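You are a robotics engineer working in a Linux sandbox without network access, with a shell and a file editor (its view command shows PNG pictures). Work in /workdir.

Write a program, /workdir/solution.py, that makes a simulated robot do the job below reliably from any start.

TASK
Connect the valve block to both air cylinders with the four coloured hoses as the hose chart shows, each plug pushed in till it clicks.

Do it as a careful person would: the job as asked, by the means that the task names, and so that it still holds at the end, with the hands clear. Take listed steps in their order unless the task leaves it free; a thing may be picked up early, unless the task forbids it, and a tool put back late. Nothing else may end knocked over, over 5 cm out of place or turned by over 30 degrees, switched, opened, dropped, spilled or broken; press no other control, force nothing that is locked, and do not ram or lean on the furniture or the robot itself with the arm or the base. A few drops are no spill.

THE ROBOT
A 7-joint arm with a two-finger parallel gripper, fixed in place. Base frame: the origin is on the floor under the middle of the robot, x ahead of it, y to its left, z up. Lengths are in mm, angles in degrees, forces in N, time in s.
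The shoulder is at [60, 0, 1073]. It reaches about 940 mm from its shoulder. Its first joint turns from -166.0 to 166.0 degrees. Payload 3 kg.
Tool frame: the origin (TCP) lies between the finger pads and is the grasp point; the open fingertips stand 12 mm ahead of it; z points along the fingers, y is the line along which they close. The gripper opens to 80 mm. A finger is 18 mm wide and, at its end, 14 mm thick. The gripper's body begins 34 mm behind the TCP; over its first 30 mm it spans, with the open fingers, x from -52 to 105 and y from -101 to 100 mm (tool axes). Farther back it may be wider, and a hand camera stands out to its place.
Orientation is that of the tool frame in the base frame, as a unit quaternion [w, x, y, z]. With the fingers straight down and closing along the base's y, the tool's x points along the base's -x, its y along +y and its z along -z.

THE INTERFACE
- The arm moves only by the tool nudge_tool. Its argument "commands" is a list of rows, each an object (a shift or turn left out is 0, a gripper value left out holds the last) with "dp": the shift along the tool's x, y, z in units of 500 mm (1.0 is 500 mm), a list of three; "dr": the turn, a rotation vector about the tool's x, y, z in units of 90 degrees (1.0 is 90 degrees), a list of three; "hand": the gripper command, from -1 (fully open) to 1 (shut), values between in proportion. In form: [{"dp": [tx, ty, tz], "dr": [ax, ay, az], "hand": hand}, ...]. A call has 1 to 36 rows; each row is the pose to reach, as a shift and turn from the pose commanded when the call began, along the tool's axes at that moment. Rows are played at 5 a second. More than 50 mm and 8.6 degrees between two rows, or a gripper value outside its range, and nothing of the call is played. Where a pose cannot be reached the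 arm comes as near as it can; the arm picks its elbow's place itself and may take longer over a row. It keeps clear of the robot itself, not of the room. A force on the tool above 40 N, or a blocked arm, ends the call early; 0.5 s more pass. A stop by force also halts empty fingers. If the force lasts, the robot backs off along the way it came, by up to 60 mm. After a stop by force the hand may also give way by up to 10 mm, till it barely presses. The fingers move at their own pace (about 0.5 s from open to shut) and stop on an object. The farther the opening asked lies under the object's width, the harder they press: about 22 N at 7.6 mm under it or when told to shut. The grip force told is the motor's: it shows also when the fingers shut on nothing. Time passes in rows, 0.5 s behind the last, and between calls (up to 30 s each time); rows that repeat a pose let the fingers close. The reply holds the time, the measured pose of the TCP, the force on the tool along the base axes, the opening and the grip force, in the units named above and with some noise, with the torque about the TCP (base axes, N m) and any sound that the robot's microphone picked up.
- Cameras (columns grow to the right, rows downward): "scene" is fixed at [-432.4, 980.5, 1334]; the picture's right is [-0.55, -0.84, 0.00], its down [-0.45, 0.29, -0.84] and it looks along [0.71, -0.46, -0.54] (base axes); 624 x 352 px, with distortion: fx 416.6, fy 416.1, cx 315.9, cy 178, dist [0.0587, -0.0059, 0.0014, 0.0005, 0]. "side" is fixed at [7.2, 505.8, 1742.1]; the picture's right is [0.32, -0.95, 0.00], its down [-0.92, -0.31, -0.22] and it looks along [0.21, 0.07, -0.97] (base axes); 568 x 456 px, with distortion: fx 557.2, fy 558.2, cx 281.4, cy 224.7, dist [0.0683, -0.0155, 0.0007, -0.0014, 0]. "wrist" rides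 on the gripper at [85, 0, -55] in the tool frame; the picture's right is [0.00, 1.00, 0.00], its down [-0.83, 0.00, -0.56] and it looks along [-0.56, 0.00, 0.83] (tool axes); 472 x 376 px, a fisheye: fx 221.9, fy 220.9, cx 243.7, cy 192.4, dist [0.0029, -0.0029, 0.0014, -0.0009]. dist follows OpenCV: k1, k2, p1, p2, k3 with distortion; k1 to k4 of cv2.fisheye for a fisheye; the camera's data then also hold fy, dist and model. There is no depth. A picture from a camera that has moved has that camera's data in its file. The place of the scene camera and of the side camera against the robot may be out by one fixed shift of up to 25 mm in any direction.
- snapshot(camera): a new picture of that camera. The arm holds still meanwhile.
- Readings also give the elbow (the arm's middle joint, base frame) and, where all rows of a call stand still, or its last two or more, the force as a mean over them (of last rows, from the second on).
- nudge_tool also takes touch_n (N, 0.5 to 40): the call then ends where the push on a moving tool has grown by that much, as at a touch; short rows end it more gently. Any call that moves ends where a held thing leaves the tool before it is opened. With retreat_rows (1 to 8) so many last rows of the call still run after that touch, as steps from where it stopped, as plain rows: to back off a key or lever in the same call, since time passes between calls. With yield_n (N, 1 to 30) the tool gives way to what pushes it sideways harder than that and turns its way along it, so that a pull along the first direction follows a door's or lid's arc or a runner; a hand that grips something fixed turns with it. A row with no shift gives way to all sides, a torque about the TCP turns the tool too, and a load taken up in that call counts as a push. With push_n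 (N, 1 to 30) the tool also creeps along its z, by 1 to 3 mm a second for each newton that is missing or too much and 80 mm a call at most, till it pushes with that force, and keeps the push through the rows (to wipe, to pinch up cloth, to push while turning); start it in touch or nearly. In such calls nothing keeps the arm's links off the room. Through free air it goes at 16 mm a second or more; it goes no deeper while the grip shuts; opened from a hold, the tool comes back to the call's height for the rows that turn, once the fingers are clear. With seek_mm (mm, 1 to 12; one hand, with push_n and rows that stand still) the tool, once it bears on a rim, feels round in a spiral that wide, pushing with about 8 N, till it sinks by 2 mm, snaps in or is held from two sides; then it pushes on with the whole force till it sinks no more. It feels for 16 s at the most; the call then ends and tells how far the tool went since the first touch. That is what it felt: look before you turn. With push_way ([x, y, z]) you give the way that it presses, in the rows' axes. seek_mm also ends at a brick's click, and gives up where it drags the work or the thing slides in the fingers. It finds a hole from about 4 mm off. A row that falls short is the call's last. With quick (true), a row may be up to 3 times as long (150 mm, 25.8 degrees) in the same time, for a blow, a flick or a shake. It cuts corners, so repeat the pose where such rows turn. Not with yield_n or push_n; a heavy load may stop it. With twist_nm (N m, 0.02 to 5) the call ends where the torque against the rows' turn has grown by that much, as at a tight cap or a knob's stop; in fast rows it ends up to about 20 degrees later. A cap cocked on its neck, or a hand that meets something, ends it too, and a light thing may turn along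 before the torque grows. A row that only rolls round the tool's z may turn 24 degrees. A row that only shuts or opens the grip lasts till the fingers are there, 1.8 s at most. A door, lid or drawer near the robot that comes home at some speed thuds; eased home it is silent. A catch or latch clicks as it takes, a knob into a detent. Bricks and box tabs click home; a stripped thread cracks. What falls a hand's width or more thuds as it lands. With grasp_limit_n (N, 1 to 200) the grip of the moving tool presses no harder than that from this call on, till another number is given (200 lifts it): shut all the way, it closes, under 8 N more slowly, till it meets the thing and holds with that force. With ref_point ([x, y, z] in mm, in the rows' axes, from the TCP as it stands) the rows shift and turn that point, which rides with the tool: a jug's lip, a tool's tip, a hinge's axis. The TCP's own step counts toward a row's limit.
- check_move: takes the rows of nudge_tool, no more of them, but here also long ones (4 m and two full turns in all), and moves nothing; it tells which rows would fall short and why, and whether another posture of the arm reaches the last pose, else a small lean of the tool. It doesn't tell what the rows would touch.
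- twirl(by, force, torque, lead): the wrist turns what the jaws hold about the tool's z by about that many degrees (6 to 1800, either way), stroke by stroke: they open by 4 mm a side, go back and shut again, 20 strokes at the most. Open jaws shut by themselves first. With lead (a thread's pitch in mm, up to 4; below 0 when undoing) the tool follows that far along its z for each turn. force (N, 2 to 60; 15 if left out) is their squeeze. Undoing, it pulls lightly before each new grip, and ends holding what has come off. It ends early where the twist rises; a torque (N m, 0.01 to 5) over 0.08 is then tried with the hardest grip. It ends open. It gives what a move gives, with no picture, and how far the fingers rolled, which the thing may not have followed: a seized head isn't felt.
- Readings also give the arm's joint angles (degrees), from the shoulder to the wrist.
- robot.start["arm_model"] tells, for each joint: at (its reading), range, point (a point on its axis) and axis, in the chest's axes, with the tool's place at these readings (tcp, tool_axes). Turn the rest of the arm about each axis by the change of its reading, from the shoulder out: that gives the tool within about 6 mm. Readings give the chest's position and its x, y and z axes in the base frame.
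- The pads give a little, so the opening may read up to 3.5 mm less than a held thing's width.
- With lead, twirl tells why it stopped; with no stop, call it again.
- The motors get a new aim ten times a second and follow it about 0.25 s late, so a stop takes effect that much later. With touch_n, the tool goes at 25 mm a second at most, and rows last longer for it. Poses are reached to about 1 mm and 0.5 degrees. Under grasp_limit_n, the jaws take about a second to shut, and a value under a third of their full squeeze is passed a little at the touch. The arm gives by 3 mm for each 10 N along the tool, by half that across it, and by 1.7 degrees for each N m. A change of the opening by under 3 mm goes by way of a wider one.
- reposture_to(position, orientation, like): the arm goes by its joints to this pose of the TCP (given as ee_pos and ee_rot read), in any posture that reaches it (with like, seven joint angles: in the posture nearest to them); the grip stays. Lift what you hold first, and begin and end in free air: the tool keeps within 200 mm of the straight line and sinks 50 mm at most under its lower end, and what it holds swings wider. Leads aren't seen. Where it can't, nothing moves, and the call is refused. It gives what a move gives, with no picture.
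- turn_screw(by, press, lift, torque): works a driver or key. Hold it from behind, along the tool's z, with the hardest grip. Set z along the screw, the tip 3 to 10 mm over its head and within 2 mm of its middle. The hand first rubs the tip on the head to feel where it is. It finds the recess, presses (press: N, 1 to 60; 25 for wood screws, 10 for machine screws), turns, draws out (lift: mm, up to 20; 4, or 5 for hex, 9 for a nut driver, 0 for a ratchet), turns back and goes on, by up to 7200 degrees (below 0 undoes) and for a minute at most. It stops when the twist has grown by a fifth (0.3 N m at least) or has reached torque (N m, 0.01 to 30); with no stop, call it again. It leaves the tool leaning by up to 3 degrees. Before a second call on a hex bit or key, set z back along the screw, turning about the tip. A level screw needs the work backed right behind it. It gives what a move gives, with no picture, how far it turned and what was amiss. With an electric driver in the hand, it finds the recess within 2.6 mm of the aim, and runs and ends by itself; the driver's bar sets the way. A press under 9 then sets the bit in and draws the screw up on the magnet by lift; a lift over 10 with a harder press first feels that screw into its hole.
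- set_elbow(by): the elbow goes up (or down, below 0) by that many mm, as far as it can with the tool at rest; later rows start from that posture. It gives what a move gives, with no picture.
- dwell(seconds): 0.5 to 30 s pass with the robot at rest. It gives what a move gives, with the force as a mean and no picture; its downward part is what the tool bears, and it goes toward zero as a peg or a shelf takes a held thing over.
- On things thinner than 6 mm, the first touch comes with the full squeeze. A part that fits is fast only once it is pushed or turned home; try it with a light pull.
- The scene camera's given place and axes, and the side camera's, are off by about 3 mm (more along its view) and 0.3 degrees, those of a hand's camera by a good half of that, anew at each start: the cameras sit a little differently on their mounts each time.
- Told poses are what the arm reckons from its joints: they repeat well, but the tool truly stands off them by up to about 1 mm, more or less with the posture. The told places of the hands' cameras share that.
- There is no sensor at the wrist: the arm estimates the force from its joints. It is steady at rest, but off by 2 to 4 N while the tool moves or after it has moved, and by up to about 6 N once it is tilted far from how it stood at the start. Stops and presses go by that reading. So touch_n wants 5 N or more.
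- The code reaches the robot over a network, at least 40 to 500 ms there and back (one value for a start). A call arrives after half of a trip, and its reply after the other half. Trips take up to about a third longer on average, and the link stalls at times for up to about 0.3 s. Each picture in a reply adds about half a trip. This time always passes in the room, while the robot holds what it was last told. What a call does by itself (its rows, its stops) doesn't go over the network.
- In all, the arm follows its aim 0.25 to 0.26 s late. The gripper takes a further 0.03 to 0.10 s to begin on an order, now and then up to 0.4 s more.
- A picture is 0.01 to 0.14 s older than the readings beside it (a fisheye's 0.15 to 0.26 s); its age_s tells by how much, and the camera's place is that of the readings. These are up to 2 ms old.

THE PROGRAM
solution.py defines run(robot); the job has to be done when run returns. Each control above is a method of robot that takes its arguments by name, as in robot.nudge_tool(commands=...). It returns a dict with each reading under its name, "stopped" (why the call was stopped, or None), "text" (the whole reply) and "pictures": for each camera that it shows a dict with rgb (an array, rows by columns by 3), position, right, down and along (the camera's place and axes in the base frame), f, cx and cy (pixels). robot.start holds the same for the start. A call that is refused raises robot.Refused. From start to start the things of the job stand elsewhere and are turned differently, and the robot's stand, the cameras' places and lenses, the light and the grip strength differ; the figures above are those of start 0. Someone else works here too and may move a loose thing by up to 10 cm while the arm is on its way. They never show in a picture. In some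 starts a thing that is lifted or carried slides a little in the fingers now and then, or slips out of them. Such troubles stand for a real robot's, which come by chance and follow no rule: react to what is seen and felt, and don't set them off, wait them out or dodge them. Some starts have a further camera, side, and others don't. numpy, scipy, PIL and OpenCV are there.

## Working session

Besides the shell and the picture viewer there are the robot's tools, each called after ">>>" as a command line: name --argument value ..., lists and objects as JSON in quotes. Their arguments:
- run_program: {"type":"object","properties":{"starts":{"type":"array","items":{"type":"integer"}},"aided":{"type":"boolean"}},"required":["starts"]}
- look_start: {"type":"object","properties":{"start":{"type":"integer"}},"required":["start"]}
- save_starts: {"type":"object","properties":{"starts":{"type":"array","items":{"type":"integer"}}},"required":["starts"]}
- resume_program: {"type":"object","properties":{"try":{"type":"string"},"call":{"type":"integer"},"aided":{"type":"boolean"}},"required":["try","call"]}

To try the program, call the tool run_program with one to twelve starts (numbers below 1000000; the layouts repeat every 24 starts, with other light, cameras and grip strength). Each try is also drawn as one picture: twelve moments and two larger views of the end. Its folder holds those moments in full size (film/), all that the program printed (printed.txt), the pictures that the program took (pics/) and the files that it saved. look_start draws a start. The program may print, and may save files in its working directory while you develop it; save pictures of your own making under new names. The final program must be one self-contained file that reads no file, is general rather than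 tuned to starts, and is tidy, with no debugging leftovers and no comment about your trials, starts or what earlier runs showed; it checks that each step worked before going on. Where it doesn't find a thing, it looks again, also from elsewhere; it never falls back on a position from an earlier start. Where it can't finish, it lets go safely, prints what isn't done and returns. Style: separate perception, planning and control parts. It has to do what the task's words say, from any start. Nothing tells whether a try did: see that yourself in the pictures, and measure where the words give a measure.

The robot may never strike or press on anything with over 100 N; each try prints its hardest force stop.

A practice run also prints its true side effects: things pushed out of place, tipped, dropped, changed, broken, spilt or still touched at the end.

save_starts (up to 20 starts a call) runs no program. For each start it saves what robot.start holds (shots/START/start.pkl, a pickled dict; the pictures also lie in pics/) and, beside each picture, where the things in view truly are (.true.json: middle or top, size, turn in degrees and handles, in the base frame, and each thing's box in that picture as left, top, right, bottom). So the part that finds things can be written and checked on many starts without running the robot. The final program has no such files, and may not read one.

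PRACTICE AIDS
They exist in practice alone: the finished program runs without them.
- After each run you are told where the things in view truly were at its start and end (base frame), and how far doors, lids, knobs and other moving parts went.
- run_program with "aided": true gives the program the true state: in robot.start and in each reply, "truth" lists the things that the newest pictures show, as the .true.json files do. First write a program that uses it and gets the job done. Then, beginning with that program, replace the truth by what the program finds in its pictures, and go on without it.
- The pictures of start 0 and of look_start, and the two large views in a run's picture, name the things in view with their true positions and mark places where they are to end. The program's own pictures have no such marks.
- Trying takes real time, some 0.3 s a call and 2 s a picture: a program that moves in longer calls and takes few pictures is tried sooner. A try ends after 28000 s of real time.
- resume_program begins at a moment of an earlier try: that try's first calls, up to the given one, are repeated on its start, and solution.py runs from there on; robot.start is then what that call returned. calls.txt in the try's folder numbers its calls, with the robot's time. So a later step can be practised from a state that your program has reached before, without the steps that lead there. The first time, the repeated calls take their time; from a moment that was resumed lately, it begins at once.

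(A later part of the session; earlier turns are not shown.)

```bash
cd /workdir; ls; wc -l src/*; cat dev/build.sh; cat dev/brief.sh; ls runs | tail -12
```

```text
dev
pics
runs
shots
solution.py
src
start0
v
  226 src/a_head.py
  202 src/b_rig.py
  117 src/c_plugs.py
  183 src/d_plan.py
  423 src/e_control.py
 1151 total
#!/bin/bash
# sol.py: the clean program; solution.py: with logging unless "final" is given
cat /workdir/src/[a-z]_*.py > /workdir/dev/sol.py
if [ "$1" = final ]; then cp /workdir/dev/sol.py /workdir/solution.py; else cat /workdir/dev/sol.py /workdir/dev/z_debug.py > /workdir/solution.py; fi
#!/bin/bash
# brief log of a try
python3 - "$@" <<'P'
import sys,re,glob
for run in sorted(glob.glob('/workdir/runs/'+sys.argv[1]+'*')):
    print('==',run.split('/')[-1]); line=''; full=len(sys.argv)>2
    for l in open(run+'/log.txt'):
        l=l.rstrip()
        if m:=re.match(r'\s+#\d+ pic (\d+)',l): pic=m[1]
        elif l.startswith('survey'):
            if line: print(line)
            line=f'p{pic} '+(l.split('-> ')[-1] if full else f"{l.count(':')}in")
        elif l.startswith('rig'): print(l[:75])
        elif '!!' in l and not l.startswith(('take','step')): line+=' !! '+l.split('!! ')[1][:60]
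        elif l.startswith('look_at'): line+=' '+l.split('[_ ')[-1][:-1]
        elif l.startswith('look_in_hand'): line+=' h'+'/'.join(re.findall(r'f(\d\.\d+) (\S+)\]',l)[0])
        elif l.startswith('push_in'): line+=' IN' if 'True' in l else ' MISS'
        elif l.startswith('take'): line+=' take'+('' if '22.00 13.00])' in l else '('+' '.join(l.split(')')[0].split()[-4:])[:-1]+')')
        elif l.startswith('spot_for'): line+=' to'+l.split('-> ')[1]
        elif 'check_move' in l: line+=' [unreach]'
        elif 'refused' in l: line+=' [refused]'
        elif ' pop' in l: line+=' POP'
        elif 'stopped' in l and 'changed by as' not in l: line+=' STOP:'+l[-60:]
    print(line)
P
013_start35
014_start24
015_start24
016_start24
017_start24
018_start24
019_start25
020_start24
021_start27
021_start31
021_start35
021_start41
```

```bash
cd /workdir; cat src/a_head.py src/c_plugs.py
```

```text
"""Connect the valve block to both air cylinders as the hose chart shows.

Lengths are in mm, angles in degrees. Most of the work is done in the rig frame: its origin is on
the bench under the middle of the row of ports, x points into the ports, y to the left and z up.

Parts: geometry, perception (pictures to poses), planning (poses to moves) and control.
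"""
from dataclasses import dataclass, field, replace
from itertools import islice, takewhile

import cv2
import numpy as np
from scipy import ndimage, optimize
from scipy.spatial.transform import Rotation

# ======================================================================================
# Geometry: sizes of the parts, frames and cameras
# ======================================================================================

COLOURS = ("red", "green", "blue", "yellow")
BLUE = COLOURS.index("blue")
PORT_NAMES = ("CLAMP IN", "CLAMP OUT", "A", "B", "C", "D", "FEED OUT", "FEED IN")
PORT_Y = np.array([224.5, 145.5, 57.0, 19.0, -19.0, -57.0, -145.5, -224.5])
PORTS, VALVE_PORTS = range(8), (2, 3, 4, 5)
PORT_Z = 36.0
COLLAR_RADIUS, COLLAR_LENGTH = 6.5, 4.5

# A plug, along its axis from the middle of its coloured sleeve.
SLEEVE_RADIUS, SLEEVE_HALF, PLUG_TIP, PLUG_TAIL = 6.5, 14.0, 24.0, -22.0
HOSE_LENGTH, HOSE_RADIUS = 400.0, 2.0

USUAL_BENCH_HEIGHT = 740.0  # a first guess only: the height is then seen and felt

# The rig as boxes (low corner, high corner).
VALVE_BODY = ((9, -78, 0), (69, 78, 68))
SOLENOIDS = (((30, 8, 68), (66, 68, 88)), ((30, -68, 68), (66, -8, 88)))
COILS = (((34, 22, 88), (62, 54, 112)), ((34, -54, 88), (62, -22, 112)))
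CYLINDERS = (((9, 130, 0), (55, 240, 64)), ((9, -240, 0), (55, -130, 64)))
RIG_BOXES = np.array((VALVE_BODY,) + SOLENOIDS + COILS + CYLINDERS, float)
ROD_AND_CHART_BOXES = np.array([((20, -280, 0), (45, 280, 45)), ((65, -400, 0), (300, 400, 280))], float)

# The wrist camera in the tool frame; its axes are the picture's right, down and along.
CAMERA_PLACE = np.array([85.0, 0.0, -55.0])
CAMERA_AXES = np.array([(0.0, 1.0, 0.0), (-0.829, 0.0, -0.559), (-0.559, 0.0, 0.829)])

SHOULDER = np.array([60.0, 0.0, 1073.0])
UP = np.array([0.0, 0.0, 1.0])


def heading(angle):
    """The level unit vector at this angle."""
    a = np.radians(angle)
    return np.array([np.cos(a), np.sin(a), 0.0])


def unit(v):
    return v / (np.linalg.norm(v) + 1e-9)


def turn_z(angle):
    return Rotation.from_euler("z", angle, degrees=True).as_matrix()


def wrap(angle):
    return (angle + 180.0) % 360.0 - 180.0


def bearing(v):
    return float(np.degrees(np.arctan2(v[1], v[0])))


def lattice(*axes):
    """All combinations of the values on these axes, one to a row."""
    return np.stack(np.meshgrid(*axes, indexing="ij"), -1).reshape(-1, len(axes)).astype(float)


@dataclass
class Frame:
    """An upright frame, given in the robot's base frame."""
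    origin: np.ndarray = field(default_factory=lambda: np.zeros(3))
    yaw: float = 0.0

    @property
    def axes(self):
        return turn_z(self.yaw)

    def to_base(self, points):
        return np.asarray(points) @ self.axes.T + self.origin

    def from_base(self, points):
        return (np.asarray(points) - self.origin) @ self.axes


@dataclass
class Pose:
    """A pose of the tool: the camera's side faces yaw, and the fingers lean that way by tilt."""
    position: np.ndarray
    yaw: float = 0.0
    tilt: float = 0.0

    @property
    def axes(self):
        x = heading(self.yaw) * np.cos(np.radians(self.tilt)) + UP * np.sin(np.radians(self.tilt))
        y = heading(self.yaw - 90)
        return np.column_stack([x, y, np.cross(x, y)])

    def moved(self, ahead=0.0, left=0.0, up=0.0):
        return replace(self, position=self.position + turn_z(self.yaw) @ (ahead, left, up))

    def at_height(self, z):
        return self.moved(up=z - self.position[2])


@dataclass
class Mount:
    """By how much the wrist camera sits off its stated pose, in its own axes."""
    shift: np.ndarray = field(default_factory=lambda: np.zeros(3))
    turn: np.ndarray = field(default_factory=lambda: np.zeros(3))

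    SPREAD = np.array([1.5, 1.5, 3.5, 0.2, 0.2, 0.2])

    def correct(self, picture):
        axes = np.array([picture[k] for k in ("right", "down", "along")], float)
        right, down, along = Rotation.from_rotvec(self.turn, degrees=True).as_matrix() @ axes
        return dict(picture, position=picture["position"] + self.shift @ axes, right=right, down=down, along=along)


class View:
    """A picture with its camera, placed in the given frame."""

    def __init__(self, picture, frame=None):
        frame = frame or Frame()
        self.picture = picture
        self.rgb = np.asarray(picture["rgb"])
        u, _, vt = np.linalg.svd(np.array([picture[k] for k in ("right", "down", "along")], float))
        self.axes = u @ vt @ frame.axes
        self.position = frame.from_base(np.asarray(picture["position"], float))
        self.focal = np.array([picture["f"], picture.get("fy", picture["f"])], float)
        self.centre = np.array([picture["cx"], picture["cy"]], float)
        self.fisheye = picture.get("model") == "fisheye"
        self.dist = np.asarray(picture.get("dist", np.zeros(5)), float)

    def _distort(self, xy):
        x, y = xy[..., 0], xy[..., 1]
        r2, k = np.minimum(x * x + y * y, 3.0), self.dist
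        if self.fisheye:
            return xy * (1 + r2 * (k[0] + r2 * (k[1] + r2 * (k[2] + r2 * k[3]))))[..., None]
        gain = 1 + r2 * (k[0] + r2 * (k[1] + r2 * k[4]))
        return np.stack([x * gain + 2 * k[2] * x * y + k[3] * (r2 + 2 * x * x),
                         y * gain + k[2] * (r2 + 2 * y * y) + 2 * k[3] * x * y], -1)

    def project(self, points):
        q = (np.asarray(points, float) - self.position) @ self.axes.T
        if self.fisheye:
            r = np.hypot(q[..., 0], q[..., 1]) + 1e-9
            xy = q[..., :2] * (np.arctan2(r, q[..., 2]) / r)[..., None]
        else:
            xy = q[..., :2] / np.maximum(q[..., 2:], 1e-3)
        return self._distort(xy) * self.focal + self.centre

    def rays(self, pixels):
        seen = (np.asarray(pixels, float) - self.centre) / self.focal
        xy = seen.copy()
        for _ in range(8):
            xy += seen - self._distort(xy)
        r = np.linalg.norm(xy, axis=-1, keepdims=True) + 1e-9
        angle = r if self.fisheye else np.arctan(r)
        return np.concatenate([xy / r * np.sin(angle), np.cos(angle)], -1) @ self.axes

    def at_height(self, pixels, z):
        d = self.rays(pixels)
        return self.position + d * ((z - self.position[2]) / d[..., 2])[..., None]

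    def inside(self, pixels):
        h, w = self.rgb.shape[:2]
        ok = (pixels > 2).all(-1) & (pixels < (w - 3, h - 3)).all(-1)
        if self.fisheye:
            ok &= np.linalg.norm(pixels - self.centre, axis=-1) < 0.48 * w
        return ok


def sample(image, pixels):
    """The image's values at these pixel positions, interpolated."""
    flat = np.asarray(pixels, np.float32).reshape(-1, 2)
    padded = np.resize(flat, (-(-len(flat) // 1024), 1024, 2))
    values = cv2.remap(image, padded, None, cv2.INTER_LINEAR, borderMode=cv2.BORDER_REPLICATE)
    values = values.reshape((-1,) + image.shape[2:])[:len(flat)]
    return values.reshape(np.shape(pixels)[:-1] + image.shape[2:])


def hidden_by(boxes, eye, points):
    """Which of these points the boxes hide from the eye."""
    d = (eye - points).astype(np.float32)
    d[np.abs(d) < 1e-6] = 1e-6
    hidden = np.zeros(points.shape[:-1], bool)
    for low, high in boxes:
        a, b = (low + 0.5 - points) / d, (high - 0.5 - points) / d
        near, far = np.minimum(a, b).max(-1), np.maximum(a, b).min(-1)
        hidden |= (near < far) & (far > 0) & (near < 1)
    return hidden


def hand_boxes(opening):
    """The hand as boxes in the tool frame: finger ends, finger roots, body, its lug, camera."""
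    gap = opening / 2
    left = [((-9, gap, -10), (9, gap + 14, 12)), ((-10, gap + 3, -34), (10, gap + 30, -10))]
    right = [((a[0], -b[1], a[2]), (b[0], -a[1], b[2])) for a, b in left]
    return np.array(left + right + [((-22, -101, -100), (22, 101, -34)), ((-52, -40, -82), (-22, 40, -46)),
                                    ((22, -22, -90), (70, 22, -60)), ((70, -22, -90), (105, 22, -48))], float)


def tool_pose(start, angles):
    """The tool's place and axes in the base frame at these joint angles."""
    model, chest = start["arm_model"], np.array(start["chest axes"]).T
    place, axes = np.array(model["tcp"]), np.array(model["tool_axes"]).T
    for point, axis, change in reversed(list(zip(model["point"], model["axis"], angles - model["at"]))):
        turn = Rotation.from_rotvec(unit(np.array(axis)) * change, degrees=True).as_matrix()
        place, axes = point + turn @ (place - point), turn @ axes
    return start["chest position"] + chest @ place, chest @ axes


def hidden_by_hand(view, points, opening):
    """Which of these points the fingers and the hand's body hide from the wrist camera."""
    in_tool = (points - view.position) @ view.axes.T @ CAMERA_AXES + CAMERA_PLACE
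    return hidden_by(hand_boxes(opening)[:5], CAMERA_PLACE, in_tool)


# ======================================================================================
# Perception: plugs and hoses
# ======================================================================================

@dataclass
class Plug:
    colour: int
    centre: np.ndarray  # of the sleeve
    yaw: float          # the way its tip points
    fit: float = 1.0    # how well the picture shows a sleeve there, up to 1

    def point(self, along, aside=0.0):
        return (self.centre + np.multiply.outer(along, heading(self.yaw))
                + np.multiply.outer(aside, heading(self.yaw + 90)))


class SleeveModel:
    """A level sleeve as a pattern: paint inside its outline, none in a band round it."""

    GRID = lattice(np.arange(-21, 21.1, 1.0), np.arange(-11, 11.1, 0.5))

    def __init__(self, view, colour):
        self.view, self.colour = view, colour

    def score(self, centre, yaw):
        axis, ray = heading(yaw), unit(centre - self.view.position)
        along, aside = self.GRID.T
        slant = abs(axis @ ray) / np.linalg.norm(np.cross(axis, ray))
        end = SLEEVE_HALF + slant * np.sqrt(np.maximum(SLEEVE_RADIUS ** 2 - aside ** 2, 0))
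        depth = np.minimum(end - np.abs(along), SLEEVE_RADIUS - np.abs(aside))
        weight = np.tanh(depth / 1.5) * (depth > -4.5)
        points = centre + self.GRID @ np.array([axis, unit(np.cross(axis, ray))])
        saturation = self.view.saturation_at(points)
        full = max(np.median(saturation[depth > 3.5, self.colour]), 0.35)
        paint = np.clip((saturation / full - 0.3) / 0.4, 0, 1)
        covered = np.delete(paint, self.colour, 1).max(1) * (weight > 0)
        return weight @ np.maximum(paint[:, self.colour], 0.5 * covered) / weight[weight > 0].sum()

    def fit(self, centre, yaw, turns=True):
        """The plug that fits best near this pose, at the same height."""
        def pose(change):
            return centre + (change[0], change[1], 0), yaw + (4 * change[2] if turns else 0)

        size = 3 if turns else 2
        best = optimize.minimize(lambda c: -self.score(*pose(c)), np.zeros(size), method="Nelder-Mead",
                                 options=dict(initial_simplex=2 * np.eye(size + 1, size, -1), xatol=0.05, fatol=1e-3))
        return Plug(self.colour, *pose(best.x), -best.fun)


def hose_behind(view, plug):
    """How clearly a hose leaves this plug's tail, from 0 to 1."""
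    along = np.arange(3.0, 18.0, 1.5)
    paths = [plug.point(PLUG_TAIL - along, side + bend * along ** 2 / 80)
             for side in (-1.5, 0, 1.5) for bend in np.linspace(-1, 1, 7)]
    return float(view.paint_at(np.array(paths) - 2 * UP)[..., plug.colour].mean(1).max())


def seated_plug(view, port, colour):
    """The plug of this colour that stands in this port, or None."""
    centre = port_place(port) - (SLEEVE_HALF, 0, 0)
    plug = SleeveModel(view, colour).fit(centre - (2, 0, 0), 0.0, turns=False)
    off = plug.centre - centre
    return plug if plug.fit > 0.45 and abs(off[1]) < 5 and -14 < off[0] < 6 else None


class BenchMap:
    """The bench in front of the rig as seen from above: one cell to a mm, rows along x."""

    LOW, SIZE = np.array([-380.0, -360.0]), (410, 720)

    def __init__(self, view, opening, seated=()):
        self.view = view
        cells = np.indices(self.SIZE).transpose(1, 2, 0) + self.LOW
        points = np.dstack([cells, np.full(self.SIZE, 4.0)])
        fittings = [((-2 * SLEEVE_HALF - 3 if p in seated else -3, y - 9, PORT_Z - 9), (10, y + 9, PORT_Z + 9))
                    for p, y in enumerate(PORT_Y)]
        coarse = points[::2, ::2]
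        hidden = hidden_by(np.vstack([RIG_BOXES, fittings]), view.position, coarse) | hidden_by_hand(view, coarse, opening)
        self.seen = view.inside(view.project(points)) & ~hidden.repeat(2, 0).repeat(2, 1)
        self.paint = view.paint_at(points) * self.seen[..., None].astype(np.float32)
        self.any_paint = self.paint.max(-1)
        self.other_paint = [np.delete(self.paint, colour, -1).max(-1) for colour in range(len(COLOURS))]

    def read(self, layer, points):
        return sample(layer, (np.asarray(points)[..., :2] - self.LOW)[..., ::-1])

    def plugs(self, colour):
        """The plugs of this colour that lie on the bench, the surest first."""
        layer = self.paint[..., colour]
        thick = cv2.GaussianBlur(layer, (0, 0), 5) * (cv2.blur(layer, (51, 51)) < 0.6)
        peaks = np.argwhere((thick > 0.5) & (thick == ndimage.maximum_filter(thick, 11)))
        model, found = SleeveModel(self.view, colour), []
        for cell in sorted(peaks, key=lambda c: -thick[tuple(c)])[:8]:
            centre = np.r_[cell + self.LOW, SLEEVE_RADIUS]
            plug = model.fit(centre, max(range(0, 180, 15), key=lambda yaw: model.score(centre, yaw)))
            plug = max((replace(plug, yaw=wrap(plug.yaw + turn)) for turn in (0, 180)),
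                       key=lambda p: hose_behind(self.view, p))
            if plug.fit > 0.6 and all(np.linalg.norm(plug.centre - p.centre) > 11 for p in found):
                found.append(plug)
        return sorted(found, key=lambda p: -p.fit - hose_behind(self.view, p))

    def follow_hose(self, colour, start, yaw, length):
        """Points 4 mm apart along the hose that leaves start this way, as far as it can be followed."""
        own = self.paint[..., colour]
        layer = cv2.GaussianBlur(np.maximum(own, 0.35 * self.any_paint), (0, 0), 1.2)
        turns, ahead = np.arange(-32, 33, 4.0), np.array([3.0, 6.0, 9.0, 12.0])
        path, missed = [np.r_[start[:2], HOSE_RADIUS]], 0
        while len(path) * 4 < length and missed < 5:
            ways = np.array([heading(yaw + t) for t in turns])
            support = self.read(layer, path[-1] + ahead[:, None, None] * ways).mean(0)
            best = np.argmax(support - 0.1 * (turns / 32) ** 2)
            path.append(path[-1] + 4 * ways[best])
            yaw += 0.8 * turns[best]
            missed = 0 if self.read(own, path[-1]) > 0.3 else missed + 1
        return np.array(path[:len(path) - missed])
```

```bash
cd /workdir; cat src/d_plan.py
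```

```text
# ======================================================================================
# Planning: where to look, what to take next and how
# ======================================================================================

GRIP_TILT = 25.0        # the fingers lean so far that the camera passes over the coils
PLUG_OPENING, HOSE_OPENING, LOOK_OPENING = 22.0, 13.0, 24.0
FINGER_THICKNESS = 14.0
STAND_OFF = 42.0        # from the plug's tip to its port, for a last look at both
CARRY_HEIGHT, TRAVEL_HEIGHT = 85.0, 120.0
BENCH_FRONT, BENCH_RIGHT = -285.0, -295.0


def fingertip_drop(tilt):
    """How far the fingers' lowest edge lies under the TCP."""
    return 12 * np.cos(np.radians(tilt)) + 10 * np.sin(np.radians(tilt))


def camera_at(x, y, z, yaw=0.0, tilt=GRIP_TILT):
    """The tool's pose that puts the wrist camera at this place."""
    pose = Pose(np.array([x, y, z], float), yaw, tilt)
    return replace(pose, position=pose.position - pose.axes @ CAMERA_PLACE)


OVERVIEWS = (camera_at(-120, 0, 385, tilt=45), camera_at(-60, 0, 300, tilt=60), camera_at(-200, 0, 420, tilt=55))
PORT_VIEWS = (camera_at(-125, 170, 175, -20, 45), camera_at(-70, 0, 200, 0, 25), camera_at(-125, -170, 175, 20, 45))
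SURVEYS = (camera_at(-115, 0, 290, tilt=17), camera_at(-130, 190, 240, tilt=17), camera_at(-130, -190, 240, tilt=17))
INSPECTIONS = (camera_at(-45, 125, 190), camera_at(-45, -125, 190))


def hand_is_clear(pose, opening, seated, margin=5.0):
    """Whether the hand at this pose keeps off the rig and the plugs in it."""
    skin = np.vstack([lattice(*[np.linspace(a, b, int((b - a) / 10) + 2) for a, b in zip(*box)])
                      for box in hand_boxes(opening)])
    points = skin @ pose.axes.T + pose.position
    fittings = [((-45 if p in seated else 0, y - 7, PORT_Z - 7), (10, y + 7, PORT_Z + 7)) for p, y in enumerate(PORT_Y)]
    return not any(((points > low - margin) & (points < high + margin)).all(1).any()
                   for low, high in np.vstack([RIG_BOXES, ROD_AND_CHART_BOXES, fittings]))


def clutter(bench, layer, thing, along, aside):
    """The painted area (mm^2) in the two strips beside a thing's axis."""
    grid = lattice(np.arange(*along), np.r_[np.arange(*aside), -np.arange(*aside)])
    return float((bench.read(layer, thing.point(*grid.T)) > 0.5).sum())


def under_fingers(bench, thing, radius, opening, along):
    """The area of hoses and plugs that the fingers would meet beside this thing."""
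    blur = np.linalg.norm(thing.centre - bench.view.position) / 100
    return clutter(bench, bench.any_paint, thing, along, (radius + 1.5 + blur, opening / 2 + FINGER_THICKNESS + 2))


def on_bench(point):
    return point[0] > BENCH_FRONT + 12 and point[1] > BENCH_RIGHT + 12


def plug_grip(bench, plug, seated):
    """The pose in which the fingers take this plug ready to be pushed in; None if it doesn't lie free."""
    covered = clutter(bench, bench.other_paint[plug.colour], plug, (-SLEEVE_HALF, PLUG_TIP), (0.5, 7)) > 12
    if covered or abs(plug.yaw) > 100 or not on_bench(plug.centre):
        return None
    for along in (-3.5, -1.0, -6.0, 1.5):
        pose = Pose(plug.point(along), plug.yaw, GRIP_TILT).at_height(fingertip_drop(GRIP_TILT))
        free = under_fingers(bench, plug, SLEEVE_RADIUS, PLUG_OPENING, (along - 9, along + 15)) < 8
        if free and hand_is_clear(pose, PLUG_OPENING, seated):
            return pose
    return None


@dataclass
class Hold:
    """An upright grip on a sleeve or on the hose behind it, to lay the plug elsewhere."""
    pose: Pose
    flip: float       # the tool's yaw when what it holds points at the rig
    behind: float     # how far along the hose it lies from the middle of the sleeve
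    cost: float
    raised: bool = False  # the fingertips stay above the hoses beside the sleeve

    @property
    def on_sleeve(self):
        return self.behind < SLEEVE_HALF

    @property
    def opening(self):
        return PLUG_OPENING if self.on_sleeve else HOSE_OPENING


def upright_holds(piece, behind, cost, raised=False):
    """The two ways to hold a piece of hose or sleeve with the wrist inside its range."""
    for flip in (0, -180):
        yaw = (piece.yaw + flip + 270) % 360 - 270
        pose = Pose(piece.centre, yaw).at_height(fingertip_drop(0) + (2 * HOSE_RADIUS + 0.5 if raised else 0))
        if -215 < yaw < 60 and on_bench(piece.centre):
            yield Hold(pose, flip, behind, cost + 0.05 * abs(yaw), raised)


def sleeve_holds(bench, plug):
    for along in (0.0, -4.0, 4.0):
        piece, span = replace(plug, centre=plug.point(along)), (-11, 12)
        beside = under_fingers(bench, piece, SLEEVE_RADIUS, PLUG_OPENING, span)
        over = clutter(bench, bench.other_paint[plug.colour], piece, span, (0.5, 6))
        raised = beside > 6
        yield from upright_holds(piece, -along, abs(along) + 4 * over + raised * (35 + beside / 10), raised)


def hose_holds(bench, colour, path, behind):
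    """Holds along a path of hose that begins this far behind the sleeve that is to be moved."""
    for k in range(3, len(path) - 2):
        if bench.read(bench.paint[..., colour], path[k - 2:k + 3]).min() > 0.3:
            piece, span = Plug(colour, path[k], bearing(path[k - 2] - path[k + 2])), (-12, 13)
            near = (under_fingers(bench, piece, HOSE_RADIUS + 1, HOSE_OPENING, span)
                    + clutter(bench, bench.other_paint[colour], piece, span, (0.5, 5)))
            yield from upright_holds(piece, behind + 4 * k, 15 + (behind + 4 * k) / 4 + 3 * max(near - 4, 0))


def best_holds(holds, seated, tried):
    """The holds that keep the hand off the rig, the most promising first."""
    def cost(hold):
        return hold.cost + 60 * sum(np.linalg.norm(hold.pose.position - place) < 14 for place in tried)

    return (h for h in sorted(holds, key=cost) if hand_is_clear(h.pose, h.opening, seated, margin=3.0))


def within_leash(pose, anchor, length):
    """The pose, drawn toward the anchor till a hose of this length spans the distance."""
    span = pose.position - anchor
    return replace(pose, position=anchor + span * min(1.0, length / np.linalg.norm(span)))


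def free_spot(bench, colour, near, other_end=None, behind=0.0, avoid=()):
    """Where a plug of this colour can lie free, pointing at the rig, when held this far behind its sleeve."""
    spots = lattice(np.arange(-220, -99, 5), np.arange(-250, 281, 5), (SLEEVE_RADIUS,))
    painted = (bench.any_paint if colour is None else bench.other_paint[colour]) > 0.5
    room = bench.read(cv2.distanceTransform((~painted).astype(np.uint8), cv2.DIST_L2, 5), spots)
    cost = 8 * np.maximum(50 - room, 0) + 0.3 * np.linalg.norm(spots - near, axis=1)
    cost += 3 * np.maximum(BENCH_FRONT + 25 - (spots[:, 0] - behind), 0)
    for place in avoid:
        cost += 6 * np.maximum(40 - np.linalg.norm(spots - place, axis=1), 0)
    if other_end is not None:
        span = spots - (behind, 0, 0) - other_end
        cost += 10 * np.maximum(np.linalg.norm(span, axis=1) + behind - (HOSE_LENGTH - 110), 0)
        cost += 4 * np.maximum(110 - np.abs(span[:, 1]), 0)
    return spots[cost.argmin()]


@dataclass
class Scene:
    """What a survey showed: the bench, the loose plugs, and the plugs that stand in their ports."""
    bench: BenchMap
    loose: list
    seated: dict

    def other_end(self, plug, wiring):
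        """Where the hose leaves its other plug, if that is known."""
        mates = [p for port, p in self.seated.items() if wiring[port] == plug.colour]
        mates += [p for p in self.loose if p.colour == plug.colour and np.linalg.norm(p.centre - plug.centre) > 11]
        return mates[0].point(PLUG_TAIL) if mates else None


def port_for(plug, scene, wiring):
    """The port for this plug. A first end goes to the cylinder only if that leaves its other end lying."""
    free = sorted((p for p in PORTS if wiring[p] == plug.colour and p not in scene.seated),
                  key=lambda p: p in VALVE_PORTS)
    other_end = scene.other_end(plug, wiring)
    if len(free) == 2 and other_end is not None:
        leads = (plug.centre[1] - other_end[1]) * PORT_Y[free[0]] > 0
        if leads and np.linalg.norm(port_place(free[0]) - other_end) < HOSE_LENGTH - 120:
            return free[0]
    return free[-1]


def next_plug(scene, wiring, setbacks):
    """The plug to take next. One hose is finished before the next is begun, so that they don't get
    plaited; hoses with a short span go first, since their slack lets the others pass."""
    def cost(plug):
        ports = [p for p in PORTS if wiring[p] == plug.colour]
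        begun = any(p in scene.seated for p in ports)
        blocked = plug_grip(scene.bench, plug, scene.seated) is None
        return (-1500 * begun + 3 * np.ptp(PORT_Y[ports]) + 250 * blocked + 500 * max(setbacks[plug.colour] - 2, 0)
                + 0.5 * abs(plug.centre[1] - PORT_Y[ports].mean()))

    return min(scene.loose, key=cost)
```

```bash
cd /workdir; cat src/e_control.py
```

```text
# ======================================================================================
# Control: the arm
# ======================================================================================

class Setback(Exception):
    """A step didn't work; the job goes on after a new look."""


class Failure(Exception):
    """The job can't go on."""


class Arm:
    """The robot, commanded by poses in the rig frame."""

    def __init__(self, robot):
        self.robot, self.frame, self.mount = robot, Frame(), Mount()
        self.reading = robot.start
        self.opening = float(robot.start["grip_width"])
        self.yaw = 0.0  # as last commanded: it tells a half turn to the left from one to the right

    @property
    def axes(self):
        return self.frame.axes.T @ Rotation.from_quat(np.roll(self.reading["ee_rot"], -1)).as_matrix()

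    @property
    def pose(self):
        axes = self.axes
        return Pose(self.frame.from_base(self.reading["ee_pos"]),
                    self.yaw + wrap(bearing(axes[:, 1]) + 90 - self.yaw),
                    float(np.degrees(np.arctan2(axes[2, 0], -axes[2, 2]))))

    @property
    def force(self):
        return np.asarray(self.reading["force"]) @ self.frame.axes

    @property
    def width(self):
        return self.reading["grip_width"]

    def heard(self, sound):
        return sound in str(self.reading.get("heard", ""))

    def look(self):
        picture = self.robot.snapshot(camera="wrist")["pictures"]["wrist"]
        return ColourView(self.mount.correct(picture), self.frame)

    def rows(self, poses):
        here, axes = self.pose.position, self.axes
        return [{"dp": ((p.position - here) @ axes / 500).tolist(),
                 "dr": (Rotation.from_matrix(axes.T @ p.axes).as_rotvec(degrees=True) / 90).tolist(),
                 "hand": 1 - self.opening / 40} for p in poses]

    def path(self, waypoints, step, turn=7.5):
        poses, last = [], self.pose
        for goal in waypoints:
            shift, swing, lean = goal.position - last.position, goal.yaw - last.yaw, goal.tilt - last.tilt
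            count = max(1, int(np.ceil(max(np.linalg.norm(shift) / step, np.hypot(swing, lean) / turn))))
            poses += [Pose(last.position + shift * t, last.yaw + swing * t, last.tilt + lean * t)
                      for t in np.arange(1, count + 1) / count]
            last = goal
        return poses

    def play(self, poses, **options):
        """Plays these poses as rows and tells whether all of them ran."""
        while poses:
            count = min(36, max(1, sum(1 for _ in takewhile(lambda p: abs(p.yaw - self.pose.yaw) < 120, poses))))
            self.reading = self.robot.nudge_tool(commands=self.rows(poses[:count]), **options)
            last, poses = poses[count - 1], poses[count:]
            self.yaw = last.yaw
            if self.reading["stopped"] or (poses and not self.is_at(last)):
                return False
        return True

    def is_at(self, goal):
        pose = self.pose
        return (np.linalg.norm(pose.position - goal.position) < 4
                and abs(pose.yaw - goal.yaw) + abs(pose.tilt - goal.tilt) < 4)

    def go(self, *waypoints, step=45.0, opening=None):
        """Moves through free air and checks that the tool got there."""
        self.opening = self.opening if opening is None else opening
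        poses = self.path(waypoints, step)
        if not (self.play(poses + poses[-1:]) and self.is_at(poses[-1])):
            raise Setback(f"a move ended early ({self.reading['stopped'] or 'out of reach'})")

    def feel(self, goal, touch, step=1.5):
        """Creeps toward the goal and tells whether the tool met something on the way."""
        return not self.play(self.path([goal], step), touch_n=touch)

    def grip(self, opening):
        self.opening = opening
        self.play([self.pose] * 3)

    def reaches(self, *waypoints):
        poses = self.path(waypoints, 90.0, 20.0)[:36]
        return "every row is in reach" in self.robot.check_move(commands=self.rows(poses))["text"]

    def reposture(self, place, axes, like):
        """Goes to a pose of the base frame by the joints, and tells whether it could."""
        turn = np.roll(Rotation.from_matrix(axes).as_quat(), 1)
        try:
            self.reading = self.robot.reposture_to(position=place.tolist(), orientation=turn.tolist(),
                                                   like=[float(q) for q in like])
        except self.robot.Refused:
            return False
        return not self.reading["stopped"]

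    def set_posture(self, goal):
        """Goes to a pose high over the bench with the elbow up, and tells whether it could."""
        place = self.frame.to_base(goal.position)
        for wrist in ((-45, 25, -115), (0, 10, -170)):
            if self.reposture(place, self.frame.axes @ goal.axes, (bearing(place - SHOULDER), 5, 0, 125, *wrist)):
                self.yaw = goal.yaw
                return True
        return False

    def move_joints(self, goal):
        start = np.array(self.reading["joint angles"])
        count = int(np.abs(goal - start)[:4].max() / 50) + 1
        for angles in np.linspace(start, goal, count + 1)[1:]:
            if not self.reposture(*tool_pose(self.robot.start, angles), angles):
                raise Failure("the arm can't get round the robot's camera post")

    def come_round_post(self, goal):
        """Frees a forearm that lies behind the robot's camera post: away from it, then past it upright."""
        away = self.pose.position - 150 * self.frame.axes[0]
        self.go(replace(self.pose, position=away))
        angles = np.array(self.reading["joint angles"]) + (45, 0, 0, 0, 0, 0, 0)
        way = bearing(self.frame.to_base(goal.position) - SHOULDER)
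        self.move_joints(angles)
        self.move_joints(np.r_[angles[0], -25, angles[2], 35, 0, 90, 0])
        self.move_joints(np.array([way, -15, 0, 35, 0, 90, -80]))
        self.move_joints(np.array([way, -10, 0, 120, 0, 70, -160]))
        self.yaw = 0.0

    def turn_to_face(self, goal):
        """From the start pose, brings the hand over the bench with its camera side to the rig."""
        self.yaw = -180.0
        if not self.set_posture(goal):
            over = replace(self.pose, position=goal.at_height(self.pose.position[2]).position)
            if self.reaches(over):
                self.go(over, replace(over, yaw=goal.yaw))
            else:
                self.come_round_post(goal)
            self.set_posture(goal)
        self.go(goal)


# ======================================================================================
# Control: the job
# ======================================================================================

class Job:
    MOST_STEPS = 22

    def __init__(self, robot):
        self.robot, self.arm = robot, Arm(robot)
        self.wiring = None
        self.clicked = set()                 # ports whose plug was heard or felt to go home
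        self.setbacks = [0] * len(COLOURS)
        self.bad_spots, self.tried_holds = [], []
        self.scene = None

    # --- Finding the rig -------------------------------------------------------------

    def glance_at_rig(self):
        """The rig's rough frame, from the fixed cameras."""
        pictures = self.robot.start["pictures"]
        cameras = [c for c in ("scene", "side") if c in pictures]
        for fresh in (False, True):
            for camera in cameras:
                picture = (self.robot.snapshot(camera=camera)["pictures"] if fresh else pictures)[camera]
                frame = RigFinder(View(picture)).find(USUAL_BENCH_HEIGHT)
                if frame:
                    return frame
        raise Failure("the valve block wasn't found")

    def find_rig(self):
        arm = self.arm
        arm.frame = self.glance_at_rig()
        arm.turn_to_face(OVERVIEWS[0])
        overview = None
        for pose in OVERVIEWS:
            arm.go(pose, opening=LOOK_OPENING)
            picture = arm.look().picture
            frame = None if overview else RigFinder(View(picture)).find(arm.frame.origin[2])
            if frame:
                arm.frame, overview = frame, picture
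            self.wiring = self.wiring or read_chart(picture, arm.frame)
            if overview and self.wiring:
                break
        else:
            raise Failure("the valve block or the hose chart wasn't made out")
        pictures = [overview]
        for pose in PORT_VIEWS:
            arm.go(pose)
            pictures.append(arm.look().picture)
        sightings = sight_collars(pictures, arm.frame)
        fit = fit_rig(sightings, arm.frame)
        if not fit:
            raise Failure("the ports weren't made out")
        arm.frame, arm.mount = fit
        arm.frame, arm.mount = fit_rig(sightings, arm.frame, self.feel_bench()) or fit

    def feel_bench(self):
        """The bench's height, felt at a bare spot."""
        arm = self.arm
        arm.go(SURVEYS[0])
        spot = free_spot(BenchMap(arm.look(), arm.width), None, np.array([-90.0, 0.0, 0.0]))
        down = Pose(spot, 0.0, GRIP_TILT).at_height(fingertip_drop(GRIP_TILT))
        arm.go(down.at_height(TRAVEL_HEIGHT), down.moved(up=22), step=30)
        if not arm.feel(down.moved(up=-20), touch=6):
            raise Failure("the bench isn't where it was seen")
        height = arm.reading["ee_pos"][2] - fingertip_drop(GRIP_TILT)
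        arm.go(arm.pose.at_height(TRAVEL_HEIGHT))
        return height

    # --- Looking ---------------------------------------------------------------------

    def survey(self):
        """Looks over the bench, from more places if a plug is missing."""
        loose, seated, first = [], {}, None
        for pose in SURVEYS:
            self.arm.go(pose, opening=LOOK_OPENING)
            view = self.arm.look()
            seen = {port: seated_plug(view, port, self.wiring[port]) for port in PORTS if port not in seated}
            seated.update({port: plug for port, plug in seen.items() if plug})
            bench = BenchMap(view, self.arm.width, seated)
            first = first or bench
            for colour in range(len(COLOURS)):
                wanted = 2 - sum(self.wiring[port] == colour for port in seated)
                known = [p for p in loose if p.colour == colour]
                new = [p for p in bench.plugs(colour) if all(np.linalg.norm(p.centre - k.centre) > 15 for k in known)]
                loose = [p for p in loose if p.colour != colour] + sorted(known + new, key=lambda p: -p.fit)[:wanted]
            if len(seated) + sum(p.fit > 0.75 for p in loose) == len(PORTS):
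                break
        self.scene = Scene(first, loose, seated)
        return self.scene

    def look_at(self, plug, pose):
        """The bench and this plug on it, seen anew from this pose."""
        arm = self.arm
        arm.go(pose.at_height(max(pose.position[2], TRAVEL_HEIGHT)), pose, opening=PLUG_OPENING)
        bench = BenchMap(arm.look(), arm.width, self.scene.seated)
        near = [p for p in bench.plugs(plug.colour) if np.linalg.norm(p.centre - plug.centre) < 25]
        if not near:
            raise Setback(f"the {COLOURS[plug.colour]} plug isn't where it was")
        return bench, near[0]

    def look_in_hand(self, colour, depth):
        """A view, the held plug in it, and how far its middle stands ahead of the camera."""
        view, pose = self.arm.look(), self.arm.pose
        plug = SleeveModel(view, colour).fit(pose.moved(ahead=3, up=-depth).position, pose.yaw, turns=False)
        return view, plug, float((plug.centre - view.position) @ heading(pose.yaw))

    # --- Taking and laying down ------------------------------------------------------

    def take(self, pose, opening, size, to_bench=True):
        """Comes down to this pose and shuts the fingers on a thing of this size.
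        Returns how high the TCP then stands over the bench."""
        arm = self.arm
        arm.go(pose.at_height(max(arm.pose.position[2] - 20, 60)), pose.moved(up=25), step=30, opening=opening)
        arm.go(pose.moved(up=7), step=8)
        met = arm.feel(pose.moved(up=-5 if to_bench else 0), touch=6)
        error = arm.pose.position[2] - pose.position[2] if met else 0.0
        if error > 2.2:
            raise Setback("a finger came down on something")
        if met:
            arm.play([arm.pose.moved(up=1.0)])
        arm.grip(0.0)
        if not max(size - 3.5, 1.0) < arm.width < size + 0.8:
            raise Setback(f"the fingers shut to {arm.width:.1f} mm instead of {size:.0f}")
        return arm.pose.position[2] - error

    def lay_down(self, pose, opening):
        """Lowers what the fingers hold to this pose, or until it bears on something, and lets go."""
        arm = self.arm
        arm.go(pose.moved(up=14), step=20)
        arm.feel(pose.moved(up=1), touch=6, step=3)
        arm.grip(opening)
        arm.go(arm.pose.at_height(TRAVEL_HEIGHT))

    def lay_plug(self, pose):
        """Carries the held plug to this pose and lays it there tip first, so that its hose trails behind."""
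        arm = self.arm
        run_up = replace(pose, position=pose.position - (50, 0, 0))
        arm.go(arm.pose.moved(up=15), arm.pose.at_height(CARRY_HEIGHT), run_up.at_height(CARRY_HEIGHT),
               run_up.moved(up=30), pose.moved(up=22), step=25)
        self.lay_down(pose, PLUG_OPENING)

    def spot_for(self, plug, behind=0.0):
        self.bad_spots.append(plug.centre)
        return free_spot(self.scene.bench, plug.colour, plug.centre, self.scene.other_end(plug, self.wiring),
                         behind, self.bad_spots[-3:])

    def put_aside(self, plug):
        self.lay_plug(Pose(self.spot_for(plug), 0.0, GRIP_TILT).at_height(fingertip_drop(GRIP_TILT)))

    def shift(self, plug):
        """Takes a plug that doesn't lie free by its sleeve or its hose and lays it at a free spot."""
        middle = np.minimum(plug.point(-50.0), (-70, np.inf, np.inf))
        bench, plug = self.look_at(plug, camera_at(*middle[:2], 205, tilt=10))
        path = bench.follow_hose(plug.colour, plug.point(PLUG_TAIL), plug.yaw + 180, 260)
        self.move_by(plug, [*sleeve_holds(bench, plug), *hose_holds(bench, plug.colour, path, -PLUG_TAIL)])

    def move_by(self, plug, holds):
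        arm, seated = self.arm, self.scene.seated
        hold = next((h for h in islice(best_holds(holds, seated, self.tried_holds), 12)
                     if arm.reaches(h.pose.at_height(TRAVEL_HEIGHT), h.pose)), None)
        if not hold:
            raise Setback(f"the fingers can't get at the {COLOURS[plug.colour]} hose")
        self.tried_holds.append(hold.pose.position)
        spot = self.spot_for(plug, hold.behind)
        down = Pose(spot - (hold.behind, 0, 0), hold.flip).at_height(hold.pose.position[2])
        arm.go(arm.pose.at_height(TRAVEL_HEIGHT), hold.pose.at_height(TRAVEL_HEIGHT), opening=hold.opening)
        self.take(hold.pose, hold.opening, 2 * (SLEEVE_RADIUS if hold.on_sleeve else HOSE_RADIUS), not hold.raised)
        if hold.on_sleeve:
            return self.lay_plug(down)
        hang = hold.behind + PLUG_TIP
        over = Pose(spot + (PLUG_TIP, 0, 0), hold.flip).at_height(hang + 25)
        way = [hold.pose.at_height(hang + 40), over.moved(up=15), over, down.moved(up=14)]
        for port in seated:
            if self.wiring[port] == plug.colour:
                way = [within_leash(p, seated[port].point(PLUG_TAIL), HOSE_LENGTH - 30 - hold.behind) for p in way]
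                down = way[-1].at_height(down.position[2])
        arm.go(*way, step=22)
        self.lay_down(down, HOSE_OPENING + 6)

    # --- Plugging in -----------------------------------------------------------------

    def connect(self, plug, grip, port):
        arm = self.arm
        depth = self.take(grip, PLUG_OPENING, 2 * SLEEVE_RADIUS) - SLEEVE_RADIUS
        _, held, ahead = self.look_in_hand(plug.colour, depth)
        if held.fit < 0.6:
            raise Setback("the plug isn't seen in the fingers")
        stand = Pose(port_place(port) + (-STAND_OFF - PLUG_TIP - 3, 0, depth), 0.0, GRIP_TILT)
        arm.go(arm.pose.moved(up=15), arm.pose.at_height(CARRY_HEIGHT), stand.at_height(CARRY_HEIGHT), stand, step=25)
        for rise in (0.0, 2.5, -2.5):
            view, held, now_ahead = self.look_in_hand(plug.colour, depth)
            if arm.width < 2 * SLEEVE_RADIUS - 3.5:
                raise Setback("the plug slipped out of the fingers")
            if held.fit < 0.6 or abs(now_ahead - ahead) > 1.8:
                self.put_aside(plug)
                raise Setback("the plug slid in the fingers")
            if self.push_in(self.aim(view, held, port).moved(up=rise)):
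                return self.let_go_at_port(port)
            arm.go(arm.pose.moved(ahead=-8), stand, step=12)
        self.put_aside(plug)
        raise Setback(f"the plug didn't go into {PORT_NAMES[port]}")

    def aim(self, view, held, port):
        """The tool's pose at which the held plug's tip is at the mouth of this port."""
        mouth = port_place(port)
        pixel = collar_sighting(view, port)
        if pixel is not None:
            mouth[1] += np.clip(view.at_height(pixel, PORT_Z)[1] - mouth[1], -2.5, 2.5)
        pose = self.arm.pose
        return Pose(mouth - (PLUG_TIP, 0, 0) + turn_z(-pose.yaw) @ (pose.position - held.centre), 0.0, GRIP_TILT)

    def push_in(self, mouth):
        """Pushes the held plug in from this pose and tells whether it clicked."""
        arm = self.arm
        arm.go(mouth.moved(ahead=-7), step=12)
        arm.feel(mouth.moved(ahead=18), touch=22)
        return arm.heard("snap")

    def let_go_at_port(self, port):
        arm = self.arm
        self.clicked.add(port)
        arm.play([arm.pose.moved(ahead=0.3 * arm.force[0])] * 2)
        arm.grip(LOOK_OPENING)
        arm.go(arm.pose.moved(ahead=-4, up=30), arm.pose.moved(ahead=-25).at_height(TRAVEL_HEIGHT), step=25)

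    # --- The whole job ---------------------------------------------------------------

    def step(self, scene):
        plug = next_plug(scene, self.wiring, self.setbacks)
        colour = plug.colour
        self.setbacks[colour] += 1
        bench, plug = self.look_at(plug, camera_at(*plug.point(-4.0)[:2], 165, float(np.clip(plug.yaw, -45, 20))))
        grip = plug_grip(bench, plug, scene.seated)
        retry = grip and any(np.linalg.norm(grip.position - place) < 5 for place in self.tried_holds)
        if grip and not retry and self.arm.reaches(grip.at_height(60), grip):
            self.tried_holds.append(grip.position)
            self.connect(plug, grip, port_for(plug, scene, self.wiring))
            self.setbacks[colour], self.tried_holds = 0, []
        else:
            self.shift(plug)

    def clear_hand(self):
        """Opens the fingers and goes straight up."""
        arm = self.arm
        arm.grip(LOOK_OPENING)
        if arm.pose.position[2] < TRAVEL_HEIGHT:
            arm.play(arm.path([arm.pose.at_height(TRAVEL_HEIGHT)], 20))

    def work(self):
        self.find_rig()
        for _ in range(self.MOST_STEPS):
            try:
                scene = self.survey()
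                if len(scene.seated) == len(PORTS):
                    return
                if not scene.loose:
                    raise Failure("a plug is nowhere to be seen")
                self.step(scene)
            except Setback as setback:
                print(f"Trying again: {setback}.")
                self.clear_hand()
        raise Failure("too many steps went wrong")


def run(robot):
    job = Job(robot)
    try:
        job.work()
        print("All four hoses are connected.")
    except (Failure, Setback) as trouble:
        job.clear_hand()
        print(f"Not done: {trouble}.")
```

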